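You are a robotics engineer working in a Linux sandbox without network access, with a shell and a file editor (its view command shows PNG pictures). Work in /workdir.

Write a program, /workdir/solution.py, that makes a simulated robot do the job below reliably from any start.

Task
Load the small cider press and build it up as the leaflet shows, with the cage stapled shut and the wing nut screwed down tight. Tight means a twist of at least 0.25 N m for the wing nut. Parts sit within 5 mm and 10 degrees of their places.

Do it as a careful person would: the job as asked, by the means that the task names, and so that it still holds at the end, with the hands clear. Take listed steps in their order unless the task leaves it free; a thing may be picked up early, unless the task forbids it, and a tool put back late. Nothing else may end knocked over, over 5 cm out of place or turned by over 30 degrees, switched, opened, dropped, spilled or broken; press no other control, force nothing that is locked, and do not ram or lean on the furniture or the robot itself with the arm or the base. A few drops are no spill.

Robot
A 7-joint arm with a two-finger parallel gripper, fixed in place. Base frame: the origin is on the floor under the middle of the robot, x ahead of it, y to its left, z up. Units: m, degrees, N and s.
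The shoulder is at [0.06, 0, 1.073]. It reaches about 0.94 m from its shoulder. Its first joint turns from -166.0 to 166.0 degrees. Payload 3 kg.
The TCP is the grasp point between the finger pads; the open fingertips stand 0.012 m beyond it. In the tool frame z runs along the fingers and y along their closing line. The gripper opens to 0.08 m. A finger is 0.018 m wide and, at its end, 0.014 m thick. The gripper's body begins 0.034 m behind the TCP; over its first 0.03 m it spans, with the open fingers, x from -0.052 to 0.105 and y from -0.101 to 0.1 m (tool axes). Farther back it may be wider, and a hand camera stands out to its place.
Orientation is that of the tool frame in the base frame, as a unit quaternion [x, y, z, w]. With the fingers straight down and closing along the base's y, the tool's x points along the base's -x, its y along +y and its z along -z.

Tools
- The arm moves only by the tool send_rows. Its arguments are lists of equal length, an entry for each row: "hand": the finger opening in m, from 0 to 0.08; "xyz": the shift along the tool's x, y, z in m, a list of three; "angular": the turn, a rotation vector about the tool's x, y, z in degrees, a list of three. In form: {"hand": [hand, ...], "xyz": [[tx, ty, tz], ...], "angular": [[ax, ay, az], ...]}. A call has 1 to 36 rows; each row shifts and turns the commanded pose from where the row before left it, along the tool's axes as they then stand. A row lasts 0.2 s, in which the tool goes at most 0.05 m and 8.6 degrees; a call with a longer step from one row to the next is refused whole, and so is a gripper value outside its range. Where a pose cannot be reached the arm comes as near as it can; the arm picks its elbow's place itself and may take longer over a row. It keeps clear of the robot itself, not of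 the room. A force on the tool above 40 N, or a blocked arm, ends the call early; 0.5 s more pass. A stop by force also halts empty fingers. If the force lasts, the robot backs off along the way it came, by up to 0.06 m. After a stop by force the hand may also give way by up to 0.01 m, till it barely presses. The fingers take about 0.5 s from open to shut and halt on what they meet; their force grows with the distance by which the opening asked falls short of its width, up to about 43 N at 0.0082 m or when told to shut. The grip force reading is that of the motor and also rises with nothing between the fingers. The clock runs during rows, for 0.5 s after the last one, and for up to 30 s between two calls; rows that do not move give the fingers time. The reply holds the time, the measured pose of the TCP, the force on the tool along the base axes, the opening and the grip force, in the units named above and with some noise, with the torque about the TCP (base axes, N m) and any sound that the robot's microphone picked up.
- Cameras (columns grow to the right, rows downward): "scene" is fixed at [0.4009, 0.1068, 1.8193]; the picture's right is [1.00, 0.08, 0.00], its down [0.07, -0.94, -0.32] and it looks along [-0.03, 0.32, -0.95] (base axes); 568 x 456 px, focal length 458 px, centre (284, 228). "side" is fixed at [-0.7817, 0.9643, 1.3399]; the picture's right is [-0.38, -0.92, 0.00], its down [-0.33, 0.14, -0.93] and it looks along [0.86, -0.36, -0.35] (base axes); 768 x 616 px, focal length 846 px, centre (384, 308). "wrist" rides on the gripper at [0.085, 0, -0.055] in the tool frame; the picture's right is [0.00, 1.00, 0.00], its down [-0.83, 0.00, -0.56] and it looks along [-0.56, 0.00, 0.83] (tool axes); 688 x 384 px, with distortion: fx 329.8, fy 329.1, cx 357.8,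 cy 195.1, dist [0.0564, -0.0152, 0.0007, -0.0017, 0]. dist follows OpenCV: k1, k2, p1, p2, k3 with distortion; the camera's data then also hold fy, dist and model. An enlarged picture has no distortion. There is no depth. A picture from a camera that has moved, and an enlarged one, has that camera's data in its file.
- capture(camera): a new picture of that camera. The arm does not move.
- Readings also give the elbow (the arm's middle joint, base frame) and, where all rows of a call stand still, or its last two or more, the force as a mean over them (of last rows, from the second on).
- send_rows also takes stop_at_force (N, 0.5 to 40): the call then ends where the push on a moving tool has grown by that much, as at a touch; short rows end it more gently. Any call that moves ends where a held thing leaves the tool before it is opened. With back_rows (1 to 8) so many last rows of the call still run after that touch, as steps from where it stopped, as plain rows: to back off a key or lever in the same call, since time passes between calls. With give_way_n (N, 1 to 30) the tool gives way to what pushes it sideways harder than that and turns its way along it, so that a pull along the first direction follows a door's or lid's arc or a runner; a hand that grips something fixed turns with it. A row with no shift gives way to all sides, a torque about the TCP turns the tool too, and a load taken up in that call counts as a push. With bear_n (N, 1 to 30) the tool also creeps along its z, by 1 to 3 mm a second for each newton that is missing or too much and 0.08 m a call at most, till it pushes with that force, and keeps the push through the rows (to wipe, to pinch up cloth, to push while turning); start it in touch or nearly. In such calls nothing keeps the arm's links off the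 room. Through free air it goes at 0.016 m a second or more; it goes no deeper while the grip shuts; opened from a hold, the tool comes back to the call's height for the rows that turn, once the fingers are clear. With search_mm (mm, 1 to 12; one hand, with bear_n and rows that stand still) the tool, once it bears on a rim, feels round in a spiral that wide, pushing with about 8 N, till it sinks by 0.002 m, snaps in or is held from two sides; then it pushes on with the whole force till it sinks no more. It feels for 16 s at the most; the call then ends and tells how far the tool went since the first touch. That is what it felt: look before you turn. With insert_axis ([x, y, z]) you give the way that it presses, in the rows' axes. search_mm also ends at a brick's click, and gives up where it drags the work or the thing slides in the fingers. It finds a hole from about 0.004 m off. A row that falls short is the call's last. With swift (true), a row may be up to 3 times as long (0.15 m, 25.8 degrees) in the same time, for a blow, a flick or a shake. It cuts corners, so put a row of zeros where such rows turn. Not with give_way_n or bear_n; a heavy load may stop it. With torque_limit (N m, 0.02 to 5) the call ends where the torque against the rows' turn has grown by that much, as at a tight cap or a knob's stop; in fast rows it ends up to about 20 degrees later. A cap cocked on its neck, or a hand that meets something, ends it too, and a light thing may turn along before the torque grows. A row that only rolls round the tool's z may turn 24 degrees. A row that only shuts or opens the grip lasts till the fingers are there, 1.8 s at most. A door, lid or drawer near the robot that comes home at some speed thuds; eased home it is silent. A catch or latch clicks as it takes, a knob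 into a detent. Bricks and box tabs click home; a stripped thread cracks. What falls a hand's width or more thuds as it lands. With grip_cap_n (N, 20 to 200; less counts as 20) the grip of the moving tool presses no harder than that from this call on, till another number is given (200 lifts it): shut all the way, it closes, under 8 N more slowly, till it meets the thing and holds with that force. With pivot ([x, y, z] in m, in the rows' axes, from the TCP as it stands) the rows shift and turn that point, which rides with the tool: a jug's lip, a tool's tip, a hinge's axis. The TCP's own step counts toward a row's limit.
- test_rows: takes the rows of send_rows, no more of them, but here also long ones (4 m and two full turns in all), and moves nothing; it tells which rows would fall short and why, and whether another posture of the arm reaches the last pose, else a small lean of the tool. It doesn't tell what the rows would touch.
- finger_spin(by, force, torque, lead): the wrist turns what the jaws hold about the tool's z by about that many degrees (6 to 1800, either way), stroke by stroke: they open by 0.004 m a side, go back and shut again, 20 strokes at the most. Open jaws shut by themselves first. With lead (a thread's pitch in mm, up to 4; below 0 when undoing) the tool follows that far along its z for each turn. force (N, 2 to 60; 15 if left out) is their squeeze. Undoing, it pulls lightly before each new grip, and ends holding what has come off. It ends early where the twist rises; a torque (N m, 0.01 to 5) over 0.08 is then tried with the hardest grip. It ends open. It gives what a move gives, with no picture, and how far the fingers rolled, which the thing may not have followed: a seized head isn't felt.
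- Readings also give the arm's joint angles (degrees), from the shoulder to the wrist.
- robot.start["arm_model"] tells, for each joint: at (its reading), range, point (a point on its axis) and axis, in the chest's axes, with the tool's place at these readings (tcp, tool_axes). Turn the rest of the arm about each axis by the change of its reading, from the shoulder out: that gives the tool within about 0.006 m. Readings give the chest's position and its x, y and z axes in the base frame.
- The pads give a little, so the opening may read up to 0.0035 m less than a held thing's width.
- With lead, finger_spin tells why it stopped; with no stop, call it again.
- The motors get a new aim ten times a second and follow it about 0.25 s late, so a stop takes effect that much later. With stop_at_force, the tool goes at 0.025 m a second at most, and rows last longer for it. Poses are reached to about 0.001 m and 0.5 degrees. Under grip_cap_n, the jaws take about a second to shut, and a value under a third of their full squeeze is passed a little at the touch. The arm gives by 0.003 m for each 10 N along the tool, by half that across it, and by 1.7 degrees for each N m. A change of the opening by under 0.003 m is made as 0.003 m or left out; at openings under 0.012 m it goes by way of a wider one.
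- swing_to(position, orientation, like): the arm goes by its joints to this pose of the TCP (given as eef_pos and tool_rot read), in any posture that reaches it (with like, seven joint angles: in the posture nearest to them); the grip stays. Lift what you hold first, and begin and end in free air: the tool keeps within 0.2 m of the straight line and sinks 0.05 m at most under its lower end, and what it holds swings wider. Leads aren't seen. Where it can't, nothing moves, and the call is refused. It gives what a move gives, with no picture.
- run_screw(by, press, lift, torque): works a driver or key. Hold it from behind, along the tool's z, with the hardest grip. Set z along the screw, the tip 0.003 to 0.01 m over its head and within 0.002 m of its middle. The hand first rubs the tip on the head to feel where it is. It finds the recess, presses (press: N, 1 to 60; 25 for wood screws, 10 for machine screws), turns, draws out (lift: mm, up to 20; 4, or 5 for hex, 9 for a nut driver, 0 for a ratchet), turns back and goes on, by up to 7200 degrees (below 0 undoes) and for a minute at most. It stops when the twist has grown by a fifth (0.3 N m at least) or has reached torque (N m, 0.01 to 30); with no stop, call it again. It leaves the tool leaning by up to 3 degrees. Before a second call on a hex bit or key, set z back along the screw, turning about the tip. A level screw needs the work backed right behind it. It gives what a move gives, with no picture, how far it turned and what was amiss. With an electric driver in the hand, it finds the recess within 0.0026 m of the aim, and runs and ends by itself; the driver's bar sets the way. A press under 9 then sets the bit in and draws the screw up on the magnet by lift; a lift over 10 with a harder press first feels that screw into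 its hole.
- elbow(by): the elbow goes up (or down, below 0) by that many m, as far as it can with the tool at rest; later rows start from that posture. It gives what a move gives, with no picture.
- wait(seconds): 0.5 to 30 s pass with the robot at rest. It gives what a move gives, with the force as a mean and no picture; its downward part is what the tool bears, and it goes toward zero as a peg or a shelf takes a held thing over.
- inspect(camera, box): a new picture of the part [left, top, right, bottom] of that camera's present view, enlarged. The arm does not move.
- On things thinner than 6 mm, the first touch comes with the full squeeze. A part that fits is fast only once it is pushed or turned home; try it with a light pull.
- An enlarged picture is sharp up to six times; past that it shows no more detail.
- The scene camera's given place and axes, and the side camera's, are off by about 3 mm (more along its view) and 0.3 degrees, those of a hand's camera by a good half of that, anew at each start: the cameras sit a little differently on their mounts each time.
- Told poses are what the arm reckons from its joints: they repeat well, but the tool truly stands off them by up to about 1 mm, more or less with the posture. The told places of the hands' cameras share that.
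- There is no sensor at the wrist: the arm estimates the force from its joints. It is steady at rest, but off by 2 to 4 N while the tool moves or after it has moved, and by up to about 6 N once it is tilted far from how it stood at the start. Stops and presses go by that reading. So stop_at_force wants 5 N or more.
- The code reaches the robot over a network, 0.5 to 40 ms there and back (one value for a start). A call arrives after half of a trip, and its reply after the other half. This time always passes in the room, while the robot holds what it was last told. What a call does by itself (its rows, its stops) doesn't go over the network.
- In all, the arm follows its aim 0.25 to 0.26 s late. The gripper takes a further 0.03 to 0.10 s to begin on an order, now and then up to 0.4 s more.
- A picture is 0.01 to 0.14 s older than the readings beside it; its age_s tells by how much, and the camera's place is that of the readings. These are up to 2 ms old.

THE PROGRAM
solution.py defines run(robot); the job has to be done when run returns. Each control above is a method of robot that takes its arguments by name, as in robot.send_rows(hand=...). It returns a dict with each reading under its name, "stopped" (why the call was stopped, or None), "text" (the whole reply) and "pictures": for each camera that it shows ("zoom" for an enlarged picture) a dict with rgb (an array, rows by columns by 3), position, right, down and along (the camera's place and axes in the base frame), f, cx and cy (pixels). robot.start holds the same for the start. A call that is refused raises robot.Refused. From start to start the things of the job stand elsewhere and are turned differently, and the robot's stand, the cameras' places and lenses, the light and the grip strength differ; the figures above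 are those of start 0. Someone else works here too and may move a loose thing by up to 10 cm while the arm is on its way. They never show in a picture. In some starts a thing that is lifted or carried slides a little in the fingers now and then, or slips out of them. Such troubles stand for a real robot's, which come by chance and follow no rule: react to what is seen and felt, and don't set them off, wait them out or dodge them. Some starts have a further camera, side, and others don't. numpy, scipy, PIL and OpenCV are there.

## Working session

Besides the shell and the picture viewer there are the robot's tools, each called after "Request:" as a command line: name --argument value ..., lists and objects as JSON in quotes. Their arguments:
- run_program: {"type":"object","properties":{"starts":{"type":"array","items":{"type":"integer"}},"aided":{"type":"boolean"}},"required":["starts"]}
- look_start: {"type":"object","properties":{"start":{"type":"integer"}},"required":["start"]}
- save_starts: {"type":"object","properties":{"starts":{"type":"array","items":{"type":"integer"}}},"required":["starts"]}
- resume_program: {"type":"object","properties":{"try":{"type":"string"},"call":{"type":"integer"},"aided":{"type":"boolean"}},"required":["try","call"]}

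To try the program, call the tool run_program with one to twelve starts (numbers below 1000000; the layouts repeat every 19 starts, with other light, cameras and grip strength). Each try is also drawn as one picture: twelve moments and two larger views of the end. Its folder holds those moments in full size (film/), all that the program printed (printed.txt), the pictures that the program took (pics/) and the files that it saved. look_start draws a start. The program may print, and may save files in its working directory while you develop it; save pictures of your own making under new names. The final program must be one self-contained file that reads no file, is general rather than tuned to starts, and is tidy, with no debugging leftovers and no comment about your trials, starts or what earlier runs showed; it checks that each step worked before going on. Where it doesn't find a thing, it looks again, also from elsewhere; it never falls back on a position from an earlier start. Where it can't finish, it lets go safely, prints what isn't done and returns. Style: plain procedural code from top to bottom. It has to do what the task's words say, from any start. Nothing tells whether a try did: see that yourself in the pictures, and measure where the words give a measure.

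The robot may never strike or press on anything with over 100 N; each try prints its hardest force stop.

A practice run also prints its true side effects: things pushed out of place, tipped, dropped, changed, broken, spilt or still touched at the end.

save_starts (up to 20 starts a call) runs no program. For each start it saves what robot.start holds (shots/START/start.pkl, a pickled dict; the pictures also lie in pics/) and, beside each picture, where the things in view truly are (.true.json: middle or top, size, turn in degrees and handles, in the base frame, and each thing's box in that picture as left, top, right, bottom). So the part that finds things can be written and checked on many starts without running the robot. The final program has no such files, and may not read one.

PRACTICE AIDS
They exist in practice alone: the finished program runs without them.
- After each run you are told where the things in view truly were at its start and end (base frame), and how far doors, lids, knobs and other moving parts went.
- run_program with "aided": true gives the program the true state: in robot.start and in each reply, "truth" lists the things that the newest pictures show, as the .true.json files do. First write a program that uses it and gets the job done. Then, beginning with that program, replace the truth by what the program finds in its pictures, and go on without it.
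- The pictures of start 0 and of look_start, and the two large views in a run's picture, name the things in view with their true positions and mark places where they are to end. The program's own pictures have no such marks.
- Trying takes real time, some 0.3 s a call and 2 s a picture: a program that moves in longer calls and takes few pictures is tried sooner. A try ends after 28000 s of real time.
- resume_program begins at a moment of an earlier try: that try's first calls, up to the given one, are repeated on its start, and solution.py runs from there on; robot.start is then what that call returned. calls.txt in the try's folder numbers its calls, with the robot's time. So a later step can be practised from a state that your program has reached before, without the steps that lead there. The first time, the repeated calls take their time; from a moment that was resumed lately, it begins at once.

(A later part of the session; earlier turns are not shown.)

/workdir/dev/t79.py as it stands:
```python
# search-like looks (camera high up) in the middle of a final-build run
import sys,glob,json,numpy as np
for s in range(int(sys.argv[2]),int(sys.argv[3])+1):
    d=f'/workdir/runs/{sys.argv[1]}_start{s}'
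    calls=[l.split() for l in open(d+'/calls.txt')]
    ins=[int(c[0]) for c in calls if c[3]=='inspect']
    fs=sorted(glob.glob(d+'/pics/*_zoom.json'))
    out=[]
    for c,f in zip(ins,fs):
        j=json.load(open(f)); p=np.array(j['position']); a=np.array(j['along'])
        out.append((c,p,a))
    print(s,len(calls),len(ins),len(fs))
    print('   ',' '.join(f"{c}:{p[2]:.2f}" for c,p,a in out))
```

```bash
cd /workdir && cmp solution.py final_g.py && echo same && wc -l solution.py && export OMP_NUM_THREADS=1 OPENBLAS_NUM_THREADS=1 && python3 dev/t79.py 099 171 182 | cut -c1-900
```

```text
same
2348 solution.py
171 452 98 98
    9:2.19 10:2.19 11:2.19 12:2.19 13:2.19 14:2.19 15:2.19 16:2.19 17:2.19 24:1.13 26:1.13 28:1.13 33:0.94 35:0.90 39:0.91 41:0.95 47:0.99 52:0.94 54:0.90 58:0.91 63:0.95 69:0.99 72:0.99 74:0.95 79:0.96 81:0.99 89:1.04 95:0.95 97:0.91 103:0.91 110:0.90 116:0.95 121:1.00 123:0.95 128:0.96 133:0.99 140:1.04 146:0.91 148:0.86 154:0.87 158:0.97 165:1.01 168:0.92 170:0.88 176:0.88 180:0.98 186:1.02 189:0.92 191:0.88 197:0.88 199:1.00 206:1.03 211:0.94 213:0.90 218:0.91 220:0.89 226:0.94 232:0.92 234:0.88 240:0.88 246:1.00 253:1.00 260:1.02 266:0.88 268:0.84 273:0.85 277:0.97 283:1.02 286:0.90 288:0.85 294:0.86 296:0.98 304:1.03 309:0.89 311:0.85 315:0.85 317:1.03 325:1.05 331:0.88 333:0.84 337:0.84 341:1.02 353:1.00 359:1.00 366:1.00 372:1.00 379:1.00 386:1.00 392:0.99 399:0.99 405:0.99 411:0.99 417:0.99 423:0.99 428:0.99 445:0.99 449:1.15 451:1.15
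172 288 95 95
    6:1.94 7:1.94 8:1.94 9:1.94 10:1.94 11:1.94 12:1.94 13:1.94 14:1.94 21:1.13 23:1.13 25:1.13 28:0.94 30:0.90 35:0.91 37:0.94 45:0.99 51:0.94 53:0.90 59:0.91 61:0.94 69:0.98 74:1.00 76:0.95 80:0.96 82:0.99 90:1.04 99:0.87 101:0.83 105:0.84 107:0.87 115:0.92 118:0.91 120:0.86 126:0.87 128:0.97 135:1.00 140:0.92 142:0.88 146:0.88 148:0.98 154:1.02 159:0.92 161:0.88 165:0.88 167:1.00 173:1.02 176:0.92 178:0.88 183:0.88 189:1.04 191:1.04 193:1.04 203:1.94 204:1.94 205:1.94 206:1.94 207:1.94 208:1.94 209:1.94 210:1.94 211:1.94 218:1.02 220:1.02 222:1.02 224:1.02 226:1.02 228:0.99 232:1.02 234:1.02 236:0.99 238:1.13 240:1.13 242:1.13 244:1.04 246:1.04 248:1.04 255:1.94 256:1.94 257:1.94 258:1.94 259:1.94 260:1.94 261:1.94 262:1.94 263:1.94 270:1.02 272:1.02 274:1.02 276:1.02 278:1.02 280:1.02 282:1.02 284:1.02 286:0.99
173 499 112 112
    11:1.95 12:1.95 13:1.95 14:1.95 15:1.95 16:1.95 17:1.95 18:1.95 19:1.95 26:1.13 28:1.13 30:1.13 33:0.94 35:0.90 39:0.91 41:0.94 48:0.99 55:0.95 57:0.91 61:0.91 66:0.95 73:0.99 76:1.00 78:0.95 84:0.96 86:1.00 94:1.04 100:0.95 102:0.91 110:1.03 113:1.00 115:0.95 120:0.96 122:0.99 129:1.04 132:0.91 134:0.86 140:0.87 144:0.97 150:1.01 153:0.95 155:0.91 160:0.91 162:1.01 168:1.05 171:0.92 173:0.88 178:0.88 184:1.04 190:0.87 192:0.83 196:0.83 198:0.82 204:0.87 210:0.92 212:0.88 216:0.88 220:1.00 228:1.02 231:0.92 233:0.88 239:0.88 241:1.00 248:1.02 254:0.90 256:0.86 262:0.86 264:0.98 270:1.03 274:0.91 276:0.86 282:0.87 287:1.03 289:1.03 292:0.90 294:0.86 304:0.92 306:0.88 313:0.89 318:0.83 325:0.88 328:0.90 330:0.86 335:0.86 342:1.01 349:1.07 357:0.89 359:0.85 363:0.85 367:1.04 373:1.04 376:0.89 378:0.85 383:0.86 385:1.03 397:1.00 403:1.00 409:1.00 415:1.00 420:1.00 425:1.00 432:0.99 438:0
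174 428 96 96
    11:1.92 12:1.92 13:1.92 14:1.92 15:1.92 16:1.92 17:1.92 18:1.92 19:1.92 28:1.13 30:1.13 32:1.13 35:0.94 37:0.90 41:0.91 43:0.94 51:0.98 54:0.94 56:0.90 62:0.91 64:0.95 70:0.98 75:1.00 77:0.95 81:0.96 83:1.00 91:1.04 96:0.99 98:0.95 103:1.07 110:0.87 112:0.83 116:0.84 120:0.87 127:0.92 130:0.91 132:0.86 138:0.87 140:0.97 147:1.01 150:0.92 154:0.91 160:0.92 162:0.88 168:0.88 170:0.98 177:1.02 180:0.92 182:0.88 194:1.01 196:1.04 200:0.92 202:0.88 208:0.88 210:0.99 218:1.02 221:0.92 223:0.88 229:0.88 231:1.00 237:1.03 243:0.88 245:0.84 250:0.85 254:0.97 262:1.02 267:0.88 269:0.84 273:0.85 277:0.97 283:1.02 288:0.89 290:0.85 295:0.85 297:1.03 305:1.05 308:0.88 310:0.84 316:0.84 318:1.02 329:1.00 336:1.00 342:1.00 349:1.00 356:1.00 361:1.00 368:1.00 375:0.99 381:0.99 386:0.99 393:0.99 400:0.99 408:0.99 421:0.99 425:1.15 427:1.15
175 419 93 93
    10:1.87 11:1.87 12:1.87 13:1.87 14:1.87 15:1.87 16:1.87 17:1.87 18:1.87 27:1.13 29:1.13 31:1.13 37:0.94 39:0.90 43:0.91 45:0.94 53:0.99 56:0.95 58:0.91 64:0.91 66:0.95 73:0.99 76:1.00 78:0.96 84:0.96 86:0.99 95:1.04 100:0.99 102:0.95 107:0.96 112:0.99 119:1.04 124:0.91 126:0.86 132:0.87 134:0.96 141:1.00 144:0.92 146:0.88 151:0.88 155:0.98 161:1.02 166:0.92 168:0.88 174:0.88 179:1.00 185:1.02 190:0.88 192:0.84 196:0.85 198:0.83 204:0.88 210:0.92 212:0.88 216:0.88 218:1.00 224:1.02 227:0.90 229:0.85 235:0.86 237:0.98 244:1.03 247:0.90 249:0.85 255:0.86 257:0.98 265:1.03 269:0.89 271:0.85 277:0.85 279:1.03 287:1.05 293:0.88 295:0.84 301:0.84 303:1.02 310:1.02 322:1.00 328:1.00 335:1.00 342:1.00 348:1.00 355:1.00 361:1.00 367:0.99 373:0.99 380:0.99 386:0.99 393:0.99 400:0.99 412:0.99 416:1.15 418:1.15
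176 435 97 97
    17:1.87 18:1.87 19:1.87 20:1.87 21:1.87 22:1.87 23:1.87 24:1.87 25:1.87 27:1.13 29:1.13 31:1.13 37:0.94 39:0.90 43:0.91 47:0.94 53:0.98 56:0.94 58:0.90 64:0.91 66:0.94 74:0.99 77:1.00 79:0.95 84:0.96 86:0.99 94:1.04 99:0.95 101:0.91 105:0.91 107:0.90 115:0.95 124:0.99 126:0.95 132:0.96 134:0.99 142:1.04 148:0.91 150:0.86 156:0.87 158:0.97 166:1.01 171:0.92 173:0.88 178:0.88 180:0.98 186:1.02 191:0.92 193:0.88 198:0.88 200:1.00 208:1.02 213:0.90 215:0.85 220:0.86 222:0.85 230:0.90 234:0.92 236:0.88 242:0.88 244:1.00 250:1.02 255:0.90 257:0.86 261:0.86 263:0.98 269:1.03 274:0.90 276:0.85 280:0.86 282:0.98 288:1.03 294:0.92 296:0.88 300:0.89 306:1.07 313:1.08 319:0.88 321:0.84 327:0.84 329:1.02 341:1.00 348:1.00 354:1.00 359:1.00 366:1.00 372:1.00 379:1.00 386:0.99 392:0.99 397:0.99 403:0.99 410:0.99 416:0.99 425:0.99 429:1.15 434:1.15
177 436 96 96
    9:2.25 10:2.25 11:2.25 12:2.25 13:2.25 14:2.25 15:2.25 16:2.25 17:2.25 25:1.13 29:1.13 31:1.13 34:0.94 36:0.90 41:0.91 43:0.95 51:0.99 54:0.94 56:0.90 62:0.91 64:0.94 71:0.99 74:1.00 76:0.95 82:0.96 84:0.99 93:1.04 99:0.99 101:0.95 109:1.07 112:0.99 114:0.95 118:0.96 121:0.99 129:1.04 134:0.91 136:0.87 141:0.87 143:0.97 151:1.01 154:0.92 156:0.88 161:0.88 163:0.98 170:1.02 175:0.92 177:0.88 181:0.88 183:1.00 190:1.02 195:0.92 197:0.88 202:0.88 204:1.00 211:1.02 217:0.88 224:0.88 226:0.84 231:0.85 233:0.97 241:1.02 244:0.83 246:0.79 252:0.80 266:0.78 272:0.83 277:0.88 279:0.84 283:0.85 287:0.97 295:1.02 300:0.90 302:0.86 306:0.86 308:1.05 314:1.06 320:0.88 322:0.84 326:0.84 328:1.02 340:1.00 347:1.00 354:1.00 361:1.00 366:1.00 371:1.00 378:0.99 385:0.99 392:0.99 398:0.99 403:0.99 411:0.99 418:0.99 429:0.99 433:1.15 435:1.15
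178 484 107 107
    6:1.86 7:1.86 8:1.86 9:1.86 10:1.86 11:1.86 12:1.86 13:1.86 14:1.86 21:1.13 23:1.13 25:1.13 28:0.94 30:0.90 35:0.91 37:0.95 44:0.99 47:0.94 49:0.90 55:0.91 59:0.95 65:0.99 68:1.00 70:0.95 74:0.96 76:1.00 83:0.99 90:0.99 98:1.04 101:0.99 107:1.07 110:1.00 112:0.95 116:0.96 121:1.07 123:1.07 128:0.91 130:0.87 134:0.88 139:0.92 148:1.08 151:0.94 153:0.90 159:0.91 165:0.79 177:1.08 185:0.87 187:0.83 192:0.84 196:0.87 203:0.92 208:0.91 210:0.86 215:0.87 220:0.97 226:1.01 229:0.91 231:0.86 237:0.87 241:0.97 249:1.01 252:0.92 254:0.88 259:0.88 263:1.00 269:1.03 275:0.92 277:0.88 282:0.88 287:1.00 295:1.02 300:0.88 302:0.84 308:0.85 310:0.97 318:1.02 321:0.91 325:0.91 327:0.86 333:0.87 335:0.99 342:1.04 346:0.89 348:0.85 352:0.85 354:1.03 362:1.05 365:0.87 367:0.83 373:0.83 375:1.01 387:1.00 393:1.00 400:1.00 406:1.00 412:1.00 417:0.99 424:0.99 431:0.99 438:0.99 444:0.99 451:0.99 457:0.99 46
179 496 115 115
    5:1.92 6:1.92 7:1.92 8:1.92 9:1.92 10:1.92 11:1.92 12:1.92 13:1.92 19:1.13 21:1.13 23:1.13 26:0.94 28:0.90 33:0.94 35:0.90 40:0.91 44:0.94 50:0.98 53:0.94 55:0.90 61:0.91 65:0.94 73:0.98 76:1.00 78:0.95 83:0.96 85:1.00 94:1.04 97:1.00 99:0.95 104:0.96 106:0.99 114:1.04 117:0.91 119:0.86 125:0.87 129:0.97 135:1.00 141:0.91 143:0.86 147:0.87 149:0.98 155:1.01 158:0.84 160:0.80 164:0.81 167:0.92 173:0.95 176:0.90 178:0.85 188:1.01 191:0.90 193:0.85 199:0.86 202:0.85 208:0.89 211:0.92 213:0.88 219:0.88 221:1.00 228:1.00 235:1.00 242:1.00 249:1.02 255:0.93 257:0.89 263:0.89 265:0.88 272:0.93 275:0.90 277:0.85 283:0.86 285:0.98 292:1.03 295:0.93 297:0.89 303:0.89 305:0.88 313:0.93 318:0.88 320:0.84 324:0.85 330:1.03 334:1.03 338:0.88 340:0.84 346:0.85 351:0.97 357:1.02 360:0.89 362:0.85 368:0.85 370:1.03 377:1.05 383:0.88 385:0.84 389:0.84 391:1.02 404:1.00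 409:1.00 416:1.00 423:1.00 429:1
180 423 97 97
    18:1.95 19:1.95 20:1.95 21:1.95 22:1.95 23:1.95 24:1.95 25:1.95 26:1.95 33:1.13 35:1.13 37:1.13 42:0.94 44:0.90 48:0.91 50:0.95 56:0.98 62:0.94 64:0.90 69:0.91 71:0.95 78:0.99 82:1.00 84:0.95 90:0.96 92:0.99 100:1.04 106:0.95 108:0.91 112:0.91 114:0.90 121:0.95 128:0.99 130:0.95 134:0.96 136:0.99 144:1.04 149:0.91 151:0.86 155:0.87 157:0.97 165:1.01 168:0.92 170:0.88 176:0.88 178:0.98 186:1.02 192:0.92 194:0.88 198:0.88 200:1.00 208:1.03 213:0.88 215:0.84 219:0.85 221:0.84 229:0.89 232:0.92 234:0.88 239:0.88 243:1.00 249:1.02 255:0.88 257:0.84 261:0.85 263:0.97 271:1.02 274:0.91 276:0.86 282:0.87 284:0.99 291:1.04 294:0.90 296:0.86 301:0.86 303:1.05 309:1.06 315:0.88 317:0.84 321:0.84 323:1.02 333:1.00 339:1.00 344:1.00 350:1.00 357:1.00 364:1.00 369:0.99 376:0.99 382:0.99 388:0.99 393:0.99 400:0.99 407:0.99 416:0.99 420:1.15 422:1.15
181 518 117 117
    6:1.91 7:1.91 8:1.91 9:1.91 10:1.91 11:1.91 12:1.91 13:1.91 14:1.91 21:1.13 23:1.13 27:1.13 30:0.94 32:0.90 38:0.91 40:0.94 48:0.99 52:0.95 54:0.91 60:0.91 64:0.95 70:0.99 75:1.00 77:0.95 83:0.96 85:1.00 92:1.04 98:0.87 105:1.03 112:0.87 114:0.83 119:0.84 121:0.87 129:0.92 132:0.91 134:0.87 139:0.87 141:0.97 149:1.00 153:0.91 155:0.86 161:0.87 166:0.97 173:1.00 176:0.92 178:0.88 183:0.88 188:1.04 190:1.04 193:0.93 195:0.89 199:0.89 201:1.00 207:1.03 212:0.93 214:0.88 218:0.89 220:1.00 228:1.03 232:0.88 234:0.84 239:0.85 244:1.03 247:0.90 249:0.85 258:0.92 260:0.88 265:0.89 271:0.83 278:0.88 281:1.07 283:1.07 286:1.00 292:1.00 294:0.96 299:0.99 301:0.94 307:0.95 311:0.92 318:0.97 324:0.88 326:0.84 330:0.85 332:0.97 339:1.02 343:0.89 345:0.85 358:1.03 364:0.89 366:0.85 372:0.85 374:1.03 381:1.04 386:0.88 388:0.84 393:0.84 398:1.04 403:0.88 405:0.84 409:0.85 411:1.02 422:1.00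 428:1.00 4
182 429 98 98
    8:1.87 9:1.87 10:1.87 11:1.87 12:1.87 13:1.87 14:1.87 15:1.87 16:1.87 24:1.13 26:1.13 28:1.13 33:0.94 40:0.89 42:0.85 47:0.86 51:0.89 57:0.93 60:0.94 62:0.90 66:0.91 70:0.94 78:0.98 83:0.99 85:0.95 89:0.96 91:0.99 99:1.04 105:0.95 107:0.91 113:0.91 115:0.90 121:0.95 127:1.00 129:0.95 133:0.96 135:0.99 144:1.04 149:0.91 151:0.86 155:0.87 157:0.97 164:1.01 167:0.96 169:0.92 175:0.92 179:1.02 185:1.06 188:0.92 190:0.88 196:0.88 199:1.00 205:1.03 208:0.91 210:0.87 215:0.87 217:0.86 223:0.91 228:0.92 230:0.88 236:0.88 238:1.00 244:1.02 250:0.88 252:0.84 258:0.85 260:0.97 268:1.02 275:0.91 277:0.86 283:0.87 285:0.99 292:1.04 298:0.89 300:0.85 306:0.85 308:1.03 314:1.05 319:0.89 321:0.85 325:0.86 327:1.03 341:1.00 346:1.00 353:1.00 360:1.00 365:1.00 370:1.00 376:0.99 382:0.99 389:0.99 394:0.99 401:0.99 408:0.99 415:0.99 422:0.99 426:1.15 428:1.15
```

```bash
cd /workdir && ls runs/099_start180 | head -20 && cat runs/099_start180/printed.txt && cat dev/m99.py | head -60
```

```text
calls.txt
film
film.png
pics
printed.txt
solution.py
The press is built up and the wing nut is tight.
E = {
171:".332 .544 .815 135;.329 .541 .83 136;.409 .513 .871 -44;.376 .589 .864 -45;.369 .554 .888 -44;.376 .588 .815 -45;.378 .591 .83 -43;.299 .618 .871 -46;.331 .543 .864 135;.341 .581 .888 136;.354 .565 .908 0;.353 .566 .934 0",
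173:".588 -.376 .815 -134;.59 -.379 .83 -135;.512 -.409 .871 -135;.589 -.377 .864 -134;.552 -.369 .888 48;.544 -.333 .815 45;.541 -.33 .83 45;.62 -.301 .871 45;.544 -.333 .864 45;.579 -.34 .888 -134;.565 -.355 .908 0;.566 -.354 .934 0",
174:".481 .411 .815 -44;.435 .364 .83 137;.405 .441 .871 -46;.483 .412 .864 -45;.447 .403 .888 -46;.438 .367 .815 135;.484 .414 .83 -44;.514 .336 .871 -48;.438 .367 .864 135;.474 .376 .888 -45;.46 .389 .908 0;.46 .389 .934 0",
175:".402 .402 .815 137;.399 .402 .83 135;.37 .479 .871 -47;.403 .403 .864 135;.411 .439 .888 -44;.447 .448 .815 -45;.449 .45 .83 -45;.478 .372 .871 -45;.446 .449 .864 -45;.438 .413 .888 136;.425 .425 .908 0;.424 .424 .934 0",
176:".25 .469 .815 -179;.249 .535 .83 1;.173 .5 .871 -179;.249 .533 .864 0;.231 .5 .888 -179;.25 .531 .815 1;.249 .466 .83 -179;.324 .501 .871 1;.25 .469 .864 180;.268 .501 .888 1;.25 .5 .908 0;.25 .5 .934 0",
177:".367 .508 .815 134;.415 .554 .83 -45;.337 .584 .871 -45;.368 .506 .864 135;.404 .517 .888 -43;.41 .551 .815 -45;.365 .505 .83 135;.443 .475 .871 -45;.413 .553 .864 -45;.377 .544 .888 137;.39 .531 .908 0;.389 .53 .934 0",
178:".481 .48 .815 -45;.483 .485 .83 -45;.405 .514 .871 -45;.437 .438 .864 135;.473 .448 .888 -43;.439 .438 .815 135;.434 .435 .83 135;.512 .406 .871 136;.481 .484 .864 -45;.446 .475 .888 137;.459 .46 .908 0;.46 .46 .934 0",
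179:".731 0 .815 -90;.666 -.002 .83 90;.7 .075 .871 -91;.67 -.001 .864 90;.701 .017 .888 87;.67 -.001 .815 90;.734 -.002 .83 -90;.701 -.078 .871 -92;.731 -.003 .864 -90;.701 -.021 .888 -93;.7 0 .908 0;.7 0 .934 0",
180:".669 .05 .815 89;.735 .049 .83 -90;.7 .125 .871 -90;.669 .049 .864 90;.701 .069 .888 -88;.73 .051 .815 -90;.664 .05 .83 90;.7 -.027 .871 -90;.732 .051 .864 -90;.7 .031 .888 91;.701 .05 .908 0;.7 .05 .934 0",
181:".509 .437 .815 134;.556 .485 .83 -46;.478 .514 .871 136;.553 .481 .865 -45;.517 .471 .888 135;.552 .483 .815 -44;.506 .435 .83 134;.585 .405 .871 -44;.509 .437 .864 135;.543 .444 .888 135;.53 .46 .908 0;.53 .46 .934 0",
182:".446 .517 .815 -44;.399 .47 .83 135;.478 .441 .871 -47;.401 .473 .864 135;.438 .481 .888 -46;.403 .473 .815 134;.45 .519 .83 -45;.371 .547 .871 -46;.447 .517 .864 -45;.412 .509 .888 -47;.424 .496 .908 0;.424 .495 .934 0"}
exec('import numpy as np\nK='+open('/workdir/dev/m84.py').read().split('\nK=')[1])
```

View /workdir/runs/099_start181/film.png

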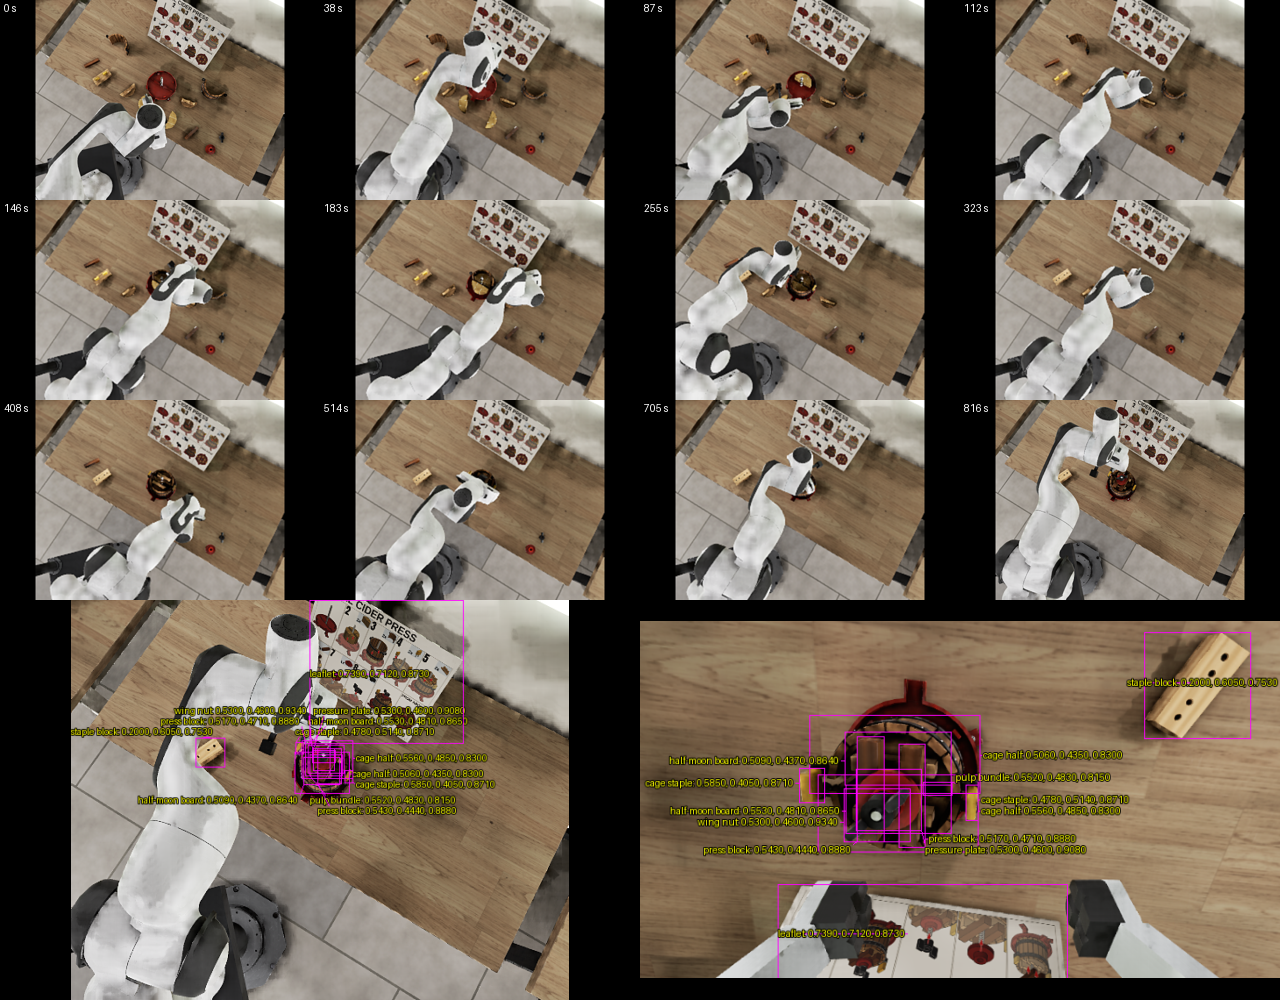

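```bash
cd /workdir && cat src/c_arm.py
```

```text
# ---------------------------------------------------------------- the arm

REACH = 0.7145  # from the shoulder to the wrist joint, with the elbow still a little bent
# The forearm as balls: how far back from the wrist joint, how far along that joint's axis, and the radius.
FOREARM = np.array([[0, 0, 66], [0, 75, 60], [70, 80, 50], [135, 65, 50], [190, 15, 64], [270, 0, 62]]) * MM


def read_arm(w, reply):
    """Take the readings of a reply into the world's state."""
    tool = shift(*reply['eef_pos'])
    tool[:3, :3] = Rotation.from_quat(reply['tool_rot']).as_matrix()
    w.update(tool=tool, joints=np.array(reply['joint angles'], float), width=reply['grip_width'],
             force=np.array(reply.get('mean force', reply['force']), float), moment=np.array(reply['moment'], float),
             stopped=reply['stopped'], said=reply['text'])


def arm_chain(start):
    """Joint axes and tool pose in the base frame, at the readings of the start."""
    model = start['arm_model']
    chest = shift(*start['chest position'])
    chest[:3, :3] = np.array(start['chest axes']).T
    tool = shift(*model['tcp'])
    tool[:3, :3] = Rotation.from_matrix(np.array(model['tool_axes']).T).as_matrix()
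    return dict(at=np.array(model['at']), limits=np.array(model['range']), points=apply(chest, model['point']),
                axes=unit(np.array(model['axis']) @ chest[:3, :3].T), tool=chest @ tool)


def forward(chain, joints):
    """Tool pose, and the point and axis of each joint, at these joint angles."""
    rotation, offset = np.eye(3), np.zeros(3)
    points, axes = np.empty((7, 3)), np.empty((7, 3))
    for i, angle in enumerate(np.radians(joints - chain['at'])):
        points[i], axes[i] = rotation @ chain['points'][i] + offset, rotation @ chain['axes'][i]
        rotation = rotation @ cv2.Rodrigues(chain['axes'][i] * angle)[0]
        offset = points[i] - rotation @ chain['points'][i]
    moved = shift(*offset)
    moved[:3, :3] = rotation
    return moved @ chain['tool'], points, axes


def solve_joints(chain, pose, joints, swivel=0.8):
    """Joint angles near the given ones that reach a pose with some room to spare, or None."""
    if wrist_distance(chain, pose) > REACH + 0.002:
        return None
    low, high = chain['limits'].T + np.array([[6], [-6]])
    low[3] = 33
    joints, ease = np.clip(joints, low, high), np.array([1, 1, swivel, 1, 1, 1, 1])
    for _ in range(40):
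        now, points, axes = forward(chain, joints)
        twist = cv2.Rodrigues(pose[:3, :3] @ now[:3, :3].T)[0].ravel()
        error = np.r_[pose[:3, 3] - now[:3, 3], 0.3 * twist]
        if np.linalg.norm(error) < 0.0005:
            return joints
        jacobian = np.vstack([np.cross(axes, now[:3, 3] - points).T, 0.3 * axes.T]) * ease
        step = jacobian.T @ np.linalg.solve(jacobian @ jacobian.T + 2e-5 * np.eye(6), error) * ease
        joints = np.clip(joints + np.degrees(step) / max(1, np.abs(step).max() / 0.35), low, high)
    return None


def wrist_distance(chain, pose):
    """The least distance from the shoulder to the wrist joint with the tool at a pose."""
    behind = inverse(pose)[:3] @ np.r_[chain['points'][0], 1] - [0, 0, -0.207]
    return np.hypot(np.hypot(behind[0], behind[1]) - 0.088, behind[2])


def bearing(chain, point):
    """Direction and level distance of a point from the shoulder."""
    x, y = (point - chain['points'][0])[:2]
    return np.degrees(np.arctan2(y, x)), np.hypot(x, y)


def elbow_aside(chain, joints):
    """How far the elbow stands from the upright plane through the shoulder and the wrist."""
    points = forward(chain, joints)[1]
    return abs((points[3] - points[0]) @ turn(z=bearing(chain, points[4])[0])[:3, 1])


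def twist_and_lean(pose):
    """Split a tool's orientation into a yaw and a lean from straight down."""
    axis = np.cross([0, 0, -1], pose[:3, 2])
    lean = unit(axis) * np.degrees(np.arccos(np.clip(-pose[2, 2], -1, 1)))
    yaw = yaw_of(turn(*-lean) @ pose)
    return yaw, turn(z=-yaw)[:3, :3] @ lean


def tool_pose(point, yaw, lean=0.0):
    """The tool at a point, its x towards yaw; a lean above 0 lifts the camera's side."""
    return shift(*point) @ turn(z=yaw) @ turn(x=180) @ turn(y=lean)


def posture(chain, pose):
    """The usual posture for a pose, elbow up, or None where it is out of reach."""
    azimuth = bearing(chain, apply(pose, [0, 0, -0.207]))[0]
    roll = wrap(225 + azimuth - twist_and_lean(pose)[0]) - 45
    for seed in [roll] + ([roll - 360 * np.sign(roll + 45)] if abs(roll + 45) > 150 else []):
        joints = solve_joints(chain, pose, np.array([azimuth, 35, 0, 90, 0, 55, seed]), swivel=0.2)
        if joints is not None and elbow_aside(chain, joints) < 0.08:
            return joints
    return None


def arm_clearance(chain, joints, obstacles, most):
    """The least gap between the forearm and wrist, taken as balls, and the obstacles or the bench."""
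    _, points, axes = forward(chain, joints)
    balls = np.vstack([points[4] + FOREARM[:, :2] @ [-axes[4], axes[5]], points[6] - np.outer([0.09, 0.145], axes[6])])
    radii = np.r_[FOREARM[:, 2], 0.052, 0.054]
    for shape, pose in obstacles:
        local = apply(inverse(pose), balls)
        for ball, radius in zip(local, radii):
            if np.linalg.norm(ball - shape['middle']) < shape['radius'] + radius + most:
                nearest = np.linalg.norm(ball - shape['probes'], axis=1).min()
                if shape['radius'] > 0.2:
                    nearest = min(nearest, gap_to_points(shape, ball[None], 0.1))
                most = min(most, nearest - radius)
    return min(most, (balls[:, 2] - radii).min() - BENCH)


def send(w, poses, opening=None, **options):
    """Send one row for each pose. Returns False if the call was stopped."""
    if opening is not None:
        w['opening'] = float(np.clip(opening, 0, 0.08))
    for first in range(0, len(poses), 36):
        rows = poses[first:first + 36]
        steps = [inverse(a) @ b for a, b in zip([w['aim']] + rows, rows)]
        read_arm(w, w['robot'].send_rows(hand=[w['opening']] * len(steps), xyz=[s[:3, 3].tolist() for s in steps],
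                                         angular=[rotation_of(s).tolist() for s in steps], **options))
        distance, angle = apart(rows[-1], w['tool'])
        if w['stopped'] or distance > 0.012 or angle > 4:
            w['aim'] = w['tool']
            return False
        w['aim'] = rows[-1]
        if 'leant on' in w['said']:
            w['stopped'] = 'the arm touched something'
            return False
    return True


def move(w, poses, step=0.04, opening=None, **options):
    """Go through the poses in rows of at most this length (one, or one for each pose). Returns False if stopped on the way."""
    poses = [w['aim']] + list(poses)
    distances, angles = np.transpose(list(map(apart, poses, poses[1:])))
    lengths = np.maximum(distances / step, angles / np.minimum(8, 1 + 250 * step))
    rows, done = [], 0
    for i in range(1, len(poses)):
        bends = i == len(poses) - 1 or unit(poses[i][:3, 3] - poses[i - 1][:3, 3]) @ unit(poses[i + 1][:3, 3] - poses[i][:3, 3]) < 0.95
        if bends:
            marks = np.r_[0, np.cumsum(lengths[done:i])] + 1e-9 * np.arange(i - done + 1)
            count = max(1, int(np.ceil(marks[-1] - 1e-6)))
            for place in np.interp(np.arange(1, count + 1) * marks[-1] / count, marks, np.arange(done, i + 1)):
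                k = min(int(place), i - 1)
                rows.append(between(poses[k], poses[k + 1], place - k))
            done = i
    return send(w, rows, opening, **options)


def settle(w):
    """In free air, take up what is left between the pose aimed at and the one reached."""
    goal = w['aim']
    for _ in range(2):
        distance, angle = apart(goal, w['tool'])
        if distance < 0.0006 and angle < 0.45:
            break
        w['aim'] = between(goal, w['tool'], 0.8)
        if not send(w, [goal, goal], stop_at_force=8):
            break


def set_fingers(w, opening, **options):
    send(w, [w['aim']], opening, **options)


def obstacles_of(w, without=()):
    return [body(t) for t in w['things'] if t is not w['held'] and not any(t is other for other in without)]


def carried(w, tool):
    """The gripper and what it holds, with the tool at a pose."""
    bodies = gripper(tool, max(w['width'], w['opening']))
    if w['held']:
        bodies.append((SHAPES[w['held']['kind']], tool @ w['held']['in_hand']))
    return bodies


# ---------------------------------------------------------------- finding a way

PER_DEGREE = 0.004  # a state is the tool's point, yaw and lean, the angles counted as this many m a degree


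def state_of(chain, pose, joints):
    """The state of a pose. Its yaw is not wrapped, so that it tells how the last joint stands."""
    yaw, lean = twist_and_lean(pose)
    near = 180 + bearing(chain, pose[:3, 3])[0] - joints[6]
    return np.r_[pose[:3, 3], np.r_[near + wrap(yaw - near), lean[:2]] * PER_DEGREE]


def pose_of(state):
    return shift(*state[:3]) @ turn(z=state[3] / PER_DEGREE) @ turn(*state[4:] / PER_DEGREE) @ turn(x=180)


def room_at(w, pose, obstacles):
    bodies = carried(w, pose)
    return min(clearance(bodies, obstacles), lowest(bodies), bearing(w['chain'], pose[:3, 3])[1] - 0.3)


def joints_at(w, state, obstacles, joints=None):
    """Joint angles that reach a state with the arm clear, or None."""
    chain, azimuth = w['chain'], bearing(w['chain'], state[:3])[0]
    if joints is None:
        joints = np.array([azimuth, 35, 0, 90, 0, 55, 180 + azimuth - state[3] / PER_DEGREE])
    joints = solve_joints(chain, pose_of(state), joints, swivel=0.4)
    return joints if joints is not None and arm_clearance(chain, joints, obstacles, 0.005) >= 0.004 else None


def leg_between(w, a, b, obstacles, needed):
    """The (pose, room) pairs along a straight line between two (state, joints), or else the state at which it is blocked."""
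    (start, joints), (end, last_joints) = a, b
    length, done, states, rooms = np.linalg.norm(end - start), 0.0, [], [0.008]
    while done < length:
        done = min(length, done + max(0.008, 1.6 * rooms[-1]))
        states.append(start + (end - start) * done / length)
        rooms.append(room_at(w, pose_of(states[-1]), obstacles))
        if rooms[-1] < needed(states[-1]):
            return None, states[-1]
    for state in states:
        joints = joints_at(w, state, obstacles, joints)
        if joints is None:
            return None, state
    if abs(joints[6] - last_joints[6]) > 90:
        return None, (start + end) / 2
    return list(zip(map(pose_of, states), rooms[1:])), None


def passing(points, point):
    """For each two points, how near the line between them comes to a third."""
    lines, offsets = points - points[:, None], (point - points)[:, None]
    shares = np.clip((lines * offsets).sum(2) / ((lines ** 2).sum(2) + 1e-12), 0, 1)
    return np.linalg.norm(offsets - shares[..., None] * lines, axis=2)


def states_round_press(w, start, end):
    """States for carrying a part low: on rings round the press, and just outside it before the end."""
    press = w['press']['pose']
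    middle = apply(pose_of(end) @ w['held']['in_hand'], SHAPES[w['held']['kind']]['middle'])
    first, last = bearing_from(press, start), bearing_from(press, middle)
    states = [end + np.r_[distance * turn(z=last)[:2, 0], 0.004, 0, 0, 0] for distance in (0.05, 0.1, 0.15)]
    for sweep in {wrap(last - first), (last - first) % 360, -((first - last) % 360)}:
        shares = np.linspace(0, 1, int(abs(sweep) / 45) + 2) if abs(sweep) < 250 else []
        for share, radius, z in product(shares, (0.14, 0.21), end[2] + np.array([0.005, 0.06])):
            states.append(np.r_[press[:2, 3] + radius * turn(z=first + share * sweep)[:2, 0], z, (start + share * (end - start))[3:]])
    return states


def via_states(w, nodes, attempt, keep_low):
    """States that a way may pass: at first in rows above the straight line, then scattered about those known to be free."""
    chain, start, end = w['chain'], nodes[0][0], nodes[1][0]
    low, high = sorted((start[2], end[2]))
    if attempt == 0:
        heights = np.unique(np.r_[np.arange(high, low - 0.001, -0.035), np.arange(high, high + (0.11 if keep_low else 0.2), 0.035)])
        shares = np.linspace(0, 1, int(np.clip(np.linalg.norm(end - start) / 0.13, 2, 7)) + 1)
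        states = [(start + share * (end - start)) * [1, 1, 0, 1, 1, 1] + [0, 0, z, 0, 0, 0] for share in shares for z in heights]
        states = np.array(states + (states_round_press(w, start, end) if keep_low else []))
        pulls = np.zeros(len(states))
    else:
        chance = np.random.default_rng(attempt)
        states = np.array([nodes[i][0] for i in chance.integers(len(nodes), size=50)])
        states += chance.normal([0, 0, 0.015, 0, 0, 0], [0.025, 0.025, 0.025, 0.06, 0.01, 0.03], states.shape)
        pulls = chance.uniform(0, 0.06, len(states))
    for state, pull in zip(states, pulls):
        azimuth, radius = bearing(chain, state[:3])
        wanted = max(radius - pull, min(0.42, bearing(chain, start[:3])[1], bearing(chain, end[:3])[1]))
        state[:2] += (wanted - radius) * turn(z=azimuth)[:2, 0]
    return states


def find_way(w, goal, goal_joints, keep_low=False):
    """A short and low way to the goal, as (pose, room) pairs, or None.

    The best way through a net of states is tried leg by leg, and those near a
    block are shunned. Above its ends a way may be as narrow as it is there.
    """
    chain, obstacles = w['chain'], obstacles_of(w)
    nodes = [(state_of(chain, pose, joints), joints) for pose, joints in ((w['aim'], w['joints']), (goal, goal_joints))]
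    columns = [[room_at(w, raised(pose, height), obstacles) for height in np.arange(0, 0.1, 0.015)] for pose in (w['aim'], goal)]
    ends = [(state, min(rooms[0], max(min(rooms), 0.003)) - 0.0015) for (state, _), rooms in zip(nodes, columns)]
    legs = {}

    def needed(state):
        return min(0.016, *(room + 0.25 * np.linalg.norm(np.delete(state - end, 2)) for end, room in ends))

    for attempt in range(2 if keep_low else 7):
        for state in via_states(w, nodes, attempt, keep_low):
            joints = joints_at(w, state, obstacles) if room_at(w, pose_of(state), obstacles) >= needed(state) else None
            if joints is not None:
                nodes.append((state, joints))
        states = np.array([state for state, _ in nodes])
        lengths, heights = np.linalg.norm(states - states[:, None], axis=2), (states[:, 2] + states[:, 2:3]) / 2 - states[:, 2].min()
        plain = 0.02 + lengths * (1 + (15 if keep_low else 4) * heights * bool(w['held']) + (1 + attempt) * lengths)
        if keep_low:
            radii = np.linalg.norm(states[:, :2] - w['press']['pose'][:2, 3], axis=1).clip(0, 0.1)
            plain += 10 * (passing(states[:, :2], w['press']['pose'][:2, 3]) < 0.8 * np.minimum(radii, radii[:, None]))
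        costs = plain + 0.1 * sum(passing(states, block) < 0.025 for _, block in legs.values() if block is not None)
        for _ in range(80):
            for pair, (_, block) in legs.items():
                costs[pair] = plain[pair] if block is None else np.inf
            before, route = dijkstra(costs, indices=0, return_predecessors=True)[1], [1]
            if before[1] < 0:
                break
            while route[0]:
                route.insert(0, before[route[0]])
            for pair in zip(route, route[1:]):
                if pair not in legs:
                    legs[pair] = leg_between(w, nodes[pair[0]], nodes[pair[1]], obstacles, needed)
                if legs[pair][1] is not None:
                    costs += 0.1 * (passing(states, legs[pair][1]) < 0.025)
                    break
            else:
                return [step for pair in zip(route, route[1:]) for step in legs[pair][0]]
    return None


def set_elbow(w):
    """Bring the elbow, which drifts as the tool moves, back to its usual place. Small swings keep the tool where it is."""
    chain, aim, first = w['chain'], w['aim'], w['joints']
    usual = posture(chain, aim)
    if usual is None or np.linalg.norm(forward(chain, usual)[1] - forward(chain, first)[1], axis=1)[3:5] @ [0.25, 1] < 0.012:
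        return
    for share in np.linspace(0, 1, int(np.abs(usual - first).max() / 12) + 2)[1:]:
        like = solve_joints(chain, aim, first + share * (usual - first))
        if like is None or np.abs(like - w['joints']).max() > 25 or w['stopped']:
            return
        try:
            read_arm(w, w['robot'].swing_to(position=aim[:3, 3].tolist(), like=like.tolist(),
                                            orientation=Rotation.from_matrix(aim[:3, :3]).as_quat().tolist()))
        except w['robot'].Refused:
            return
        w['aim'] = w['tool'] if w['stopped'] else aim


def safe_stretch(w, way):
    """How many steps of a way the arm can take before its drifting elbow has to be brought back."""
    chain, joints, obstacles = w['chain'], w['joints'], obstacles_of(w)
    for count, (pose, _) in enumerate(way):
        joints = solve_joints(chain, pose, joints, swivel=0.95)
        if count and (joints is None or elbow_aside(chain, joints) > 0.12):
            return count
        if joints is None:
            return 1
        room = arm_clearance(chain, joints, obstacles, 0.015)
        usual = posture(chain, pose) if room < 0.015 else None
        if usual is not None and arm_clearance(chain, usual, obstacles, 0.02) > room + 0.004:
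            return max(1, count)
    return len(way)


def travel(w, goal):
    """Go to a pose round everything, slowly where there is little room. Returns False if it doesn't get there."""
    goal_joints = posture(w['chain'], goal)
    for _ in range(0 if goal_joints is None else 3):
        way, arrived = (w['held'] and find_way(w, goal, goal_joints, True)) or find_way(w, goal, goal_joints), True
        if way is None:
            return False
        while way and arrived:
            count = safe_stretch(w, way)
            poses, rooms = zip(*way[:count])
            way, arrived = way[count:], move(w, poses, np.clip(2.2 * np.array(rooms), 0.008, 0.028 if w['held'] else 0.045))
            if w['stopped'] or np.linalg.norm(w['force']) > 18:
                return False
            set_elbow(w)
            if w['stopped']:
                return False
        if arrived:
            return True
    return False
```

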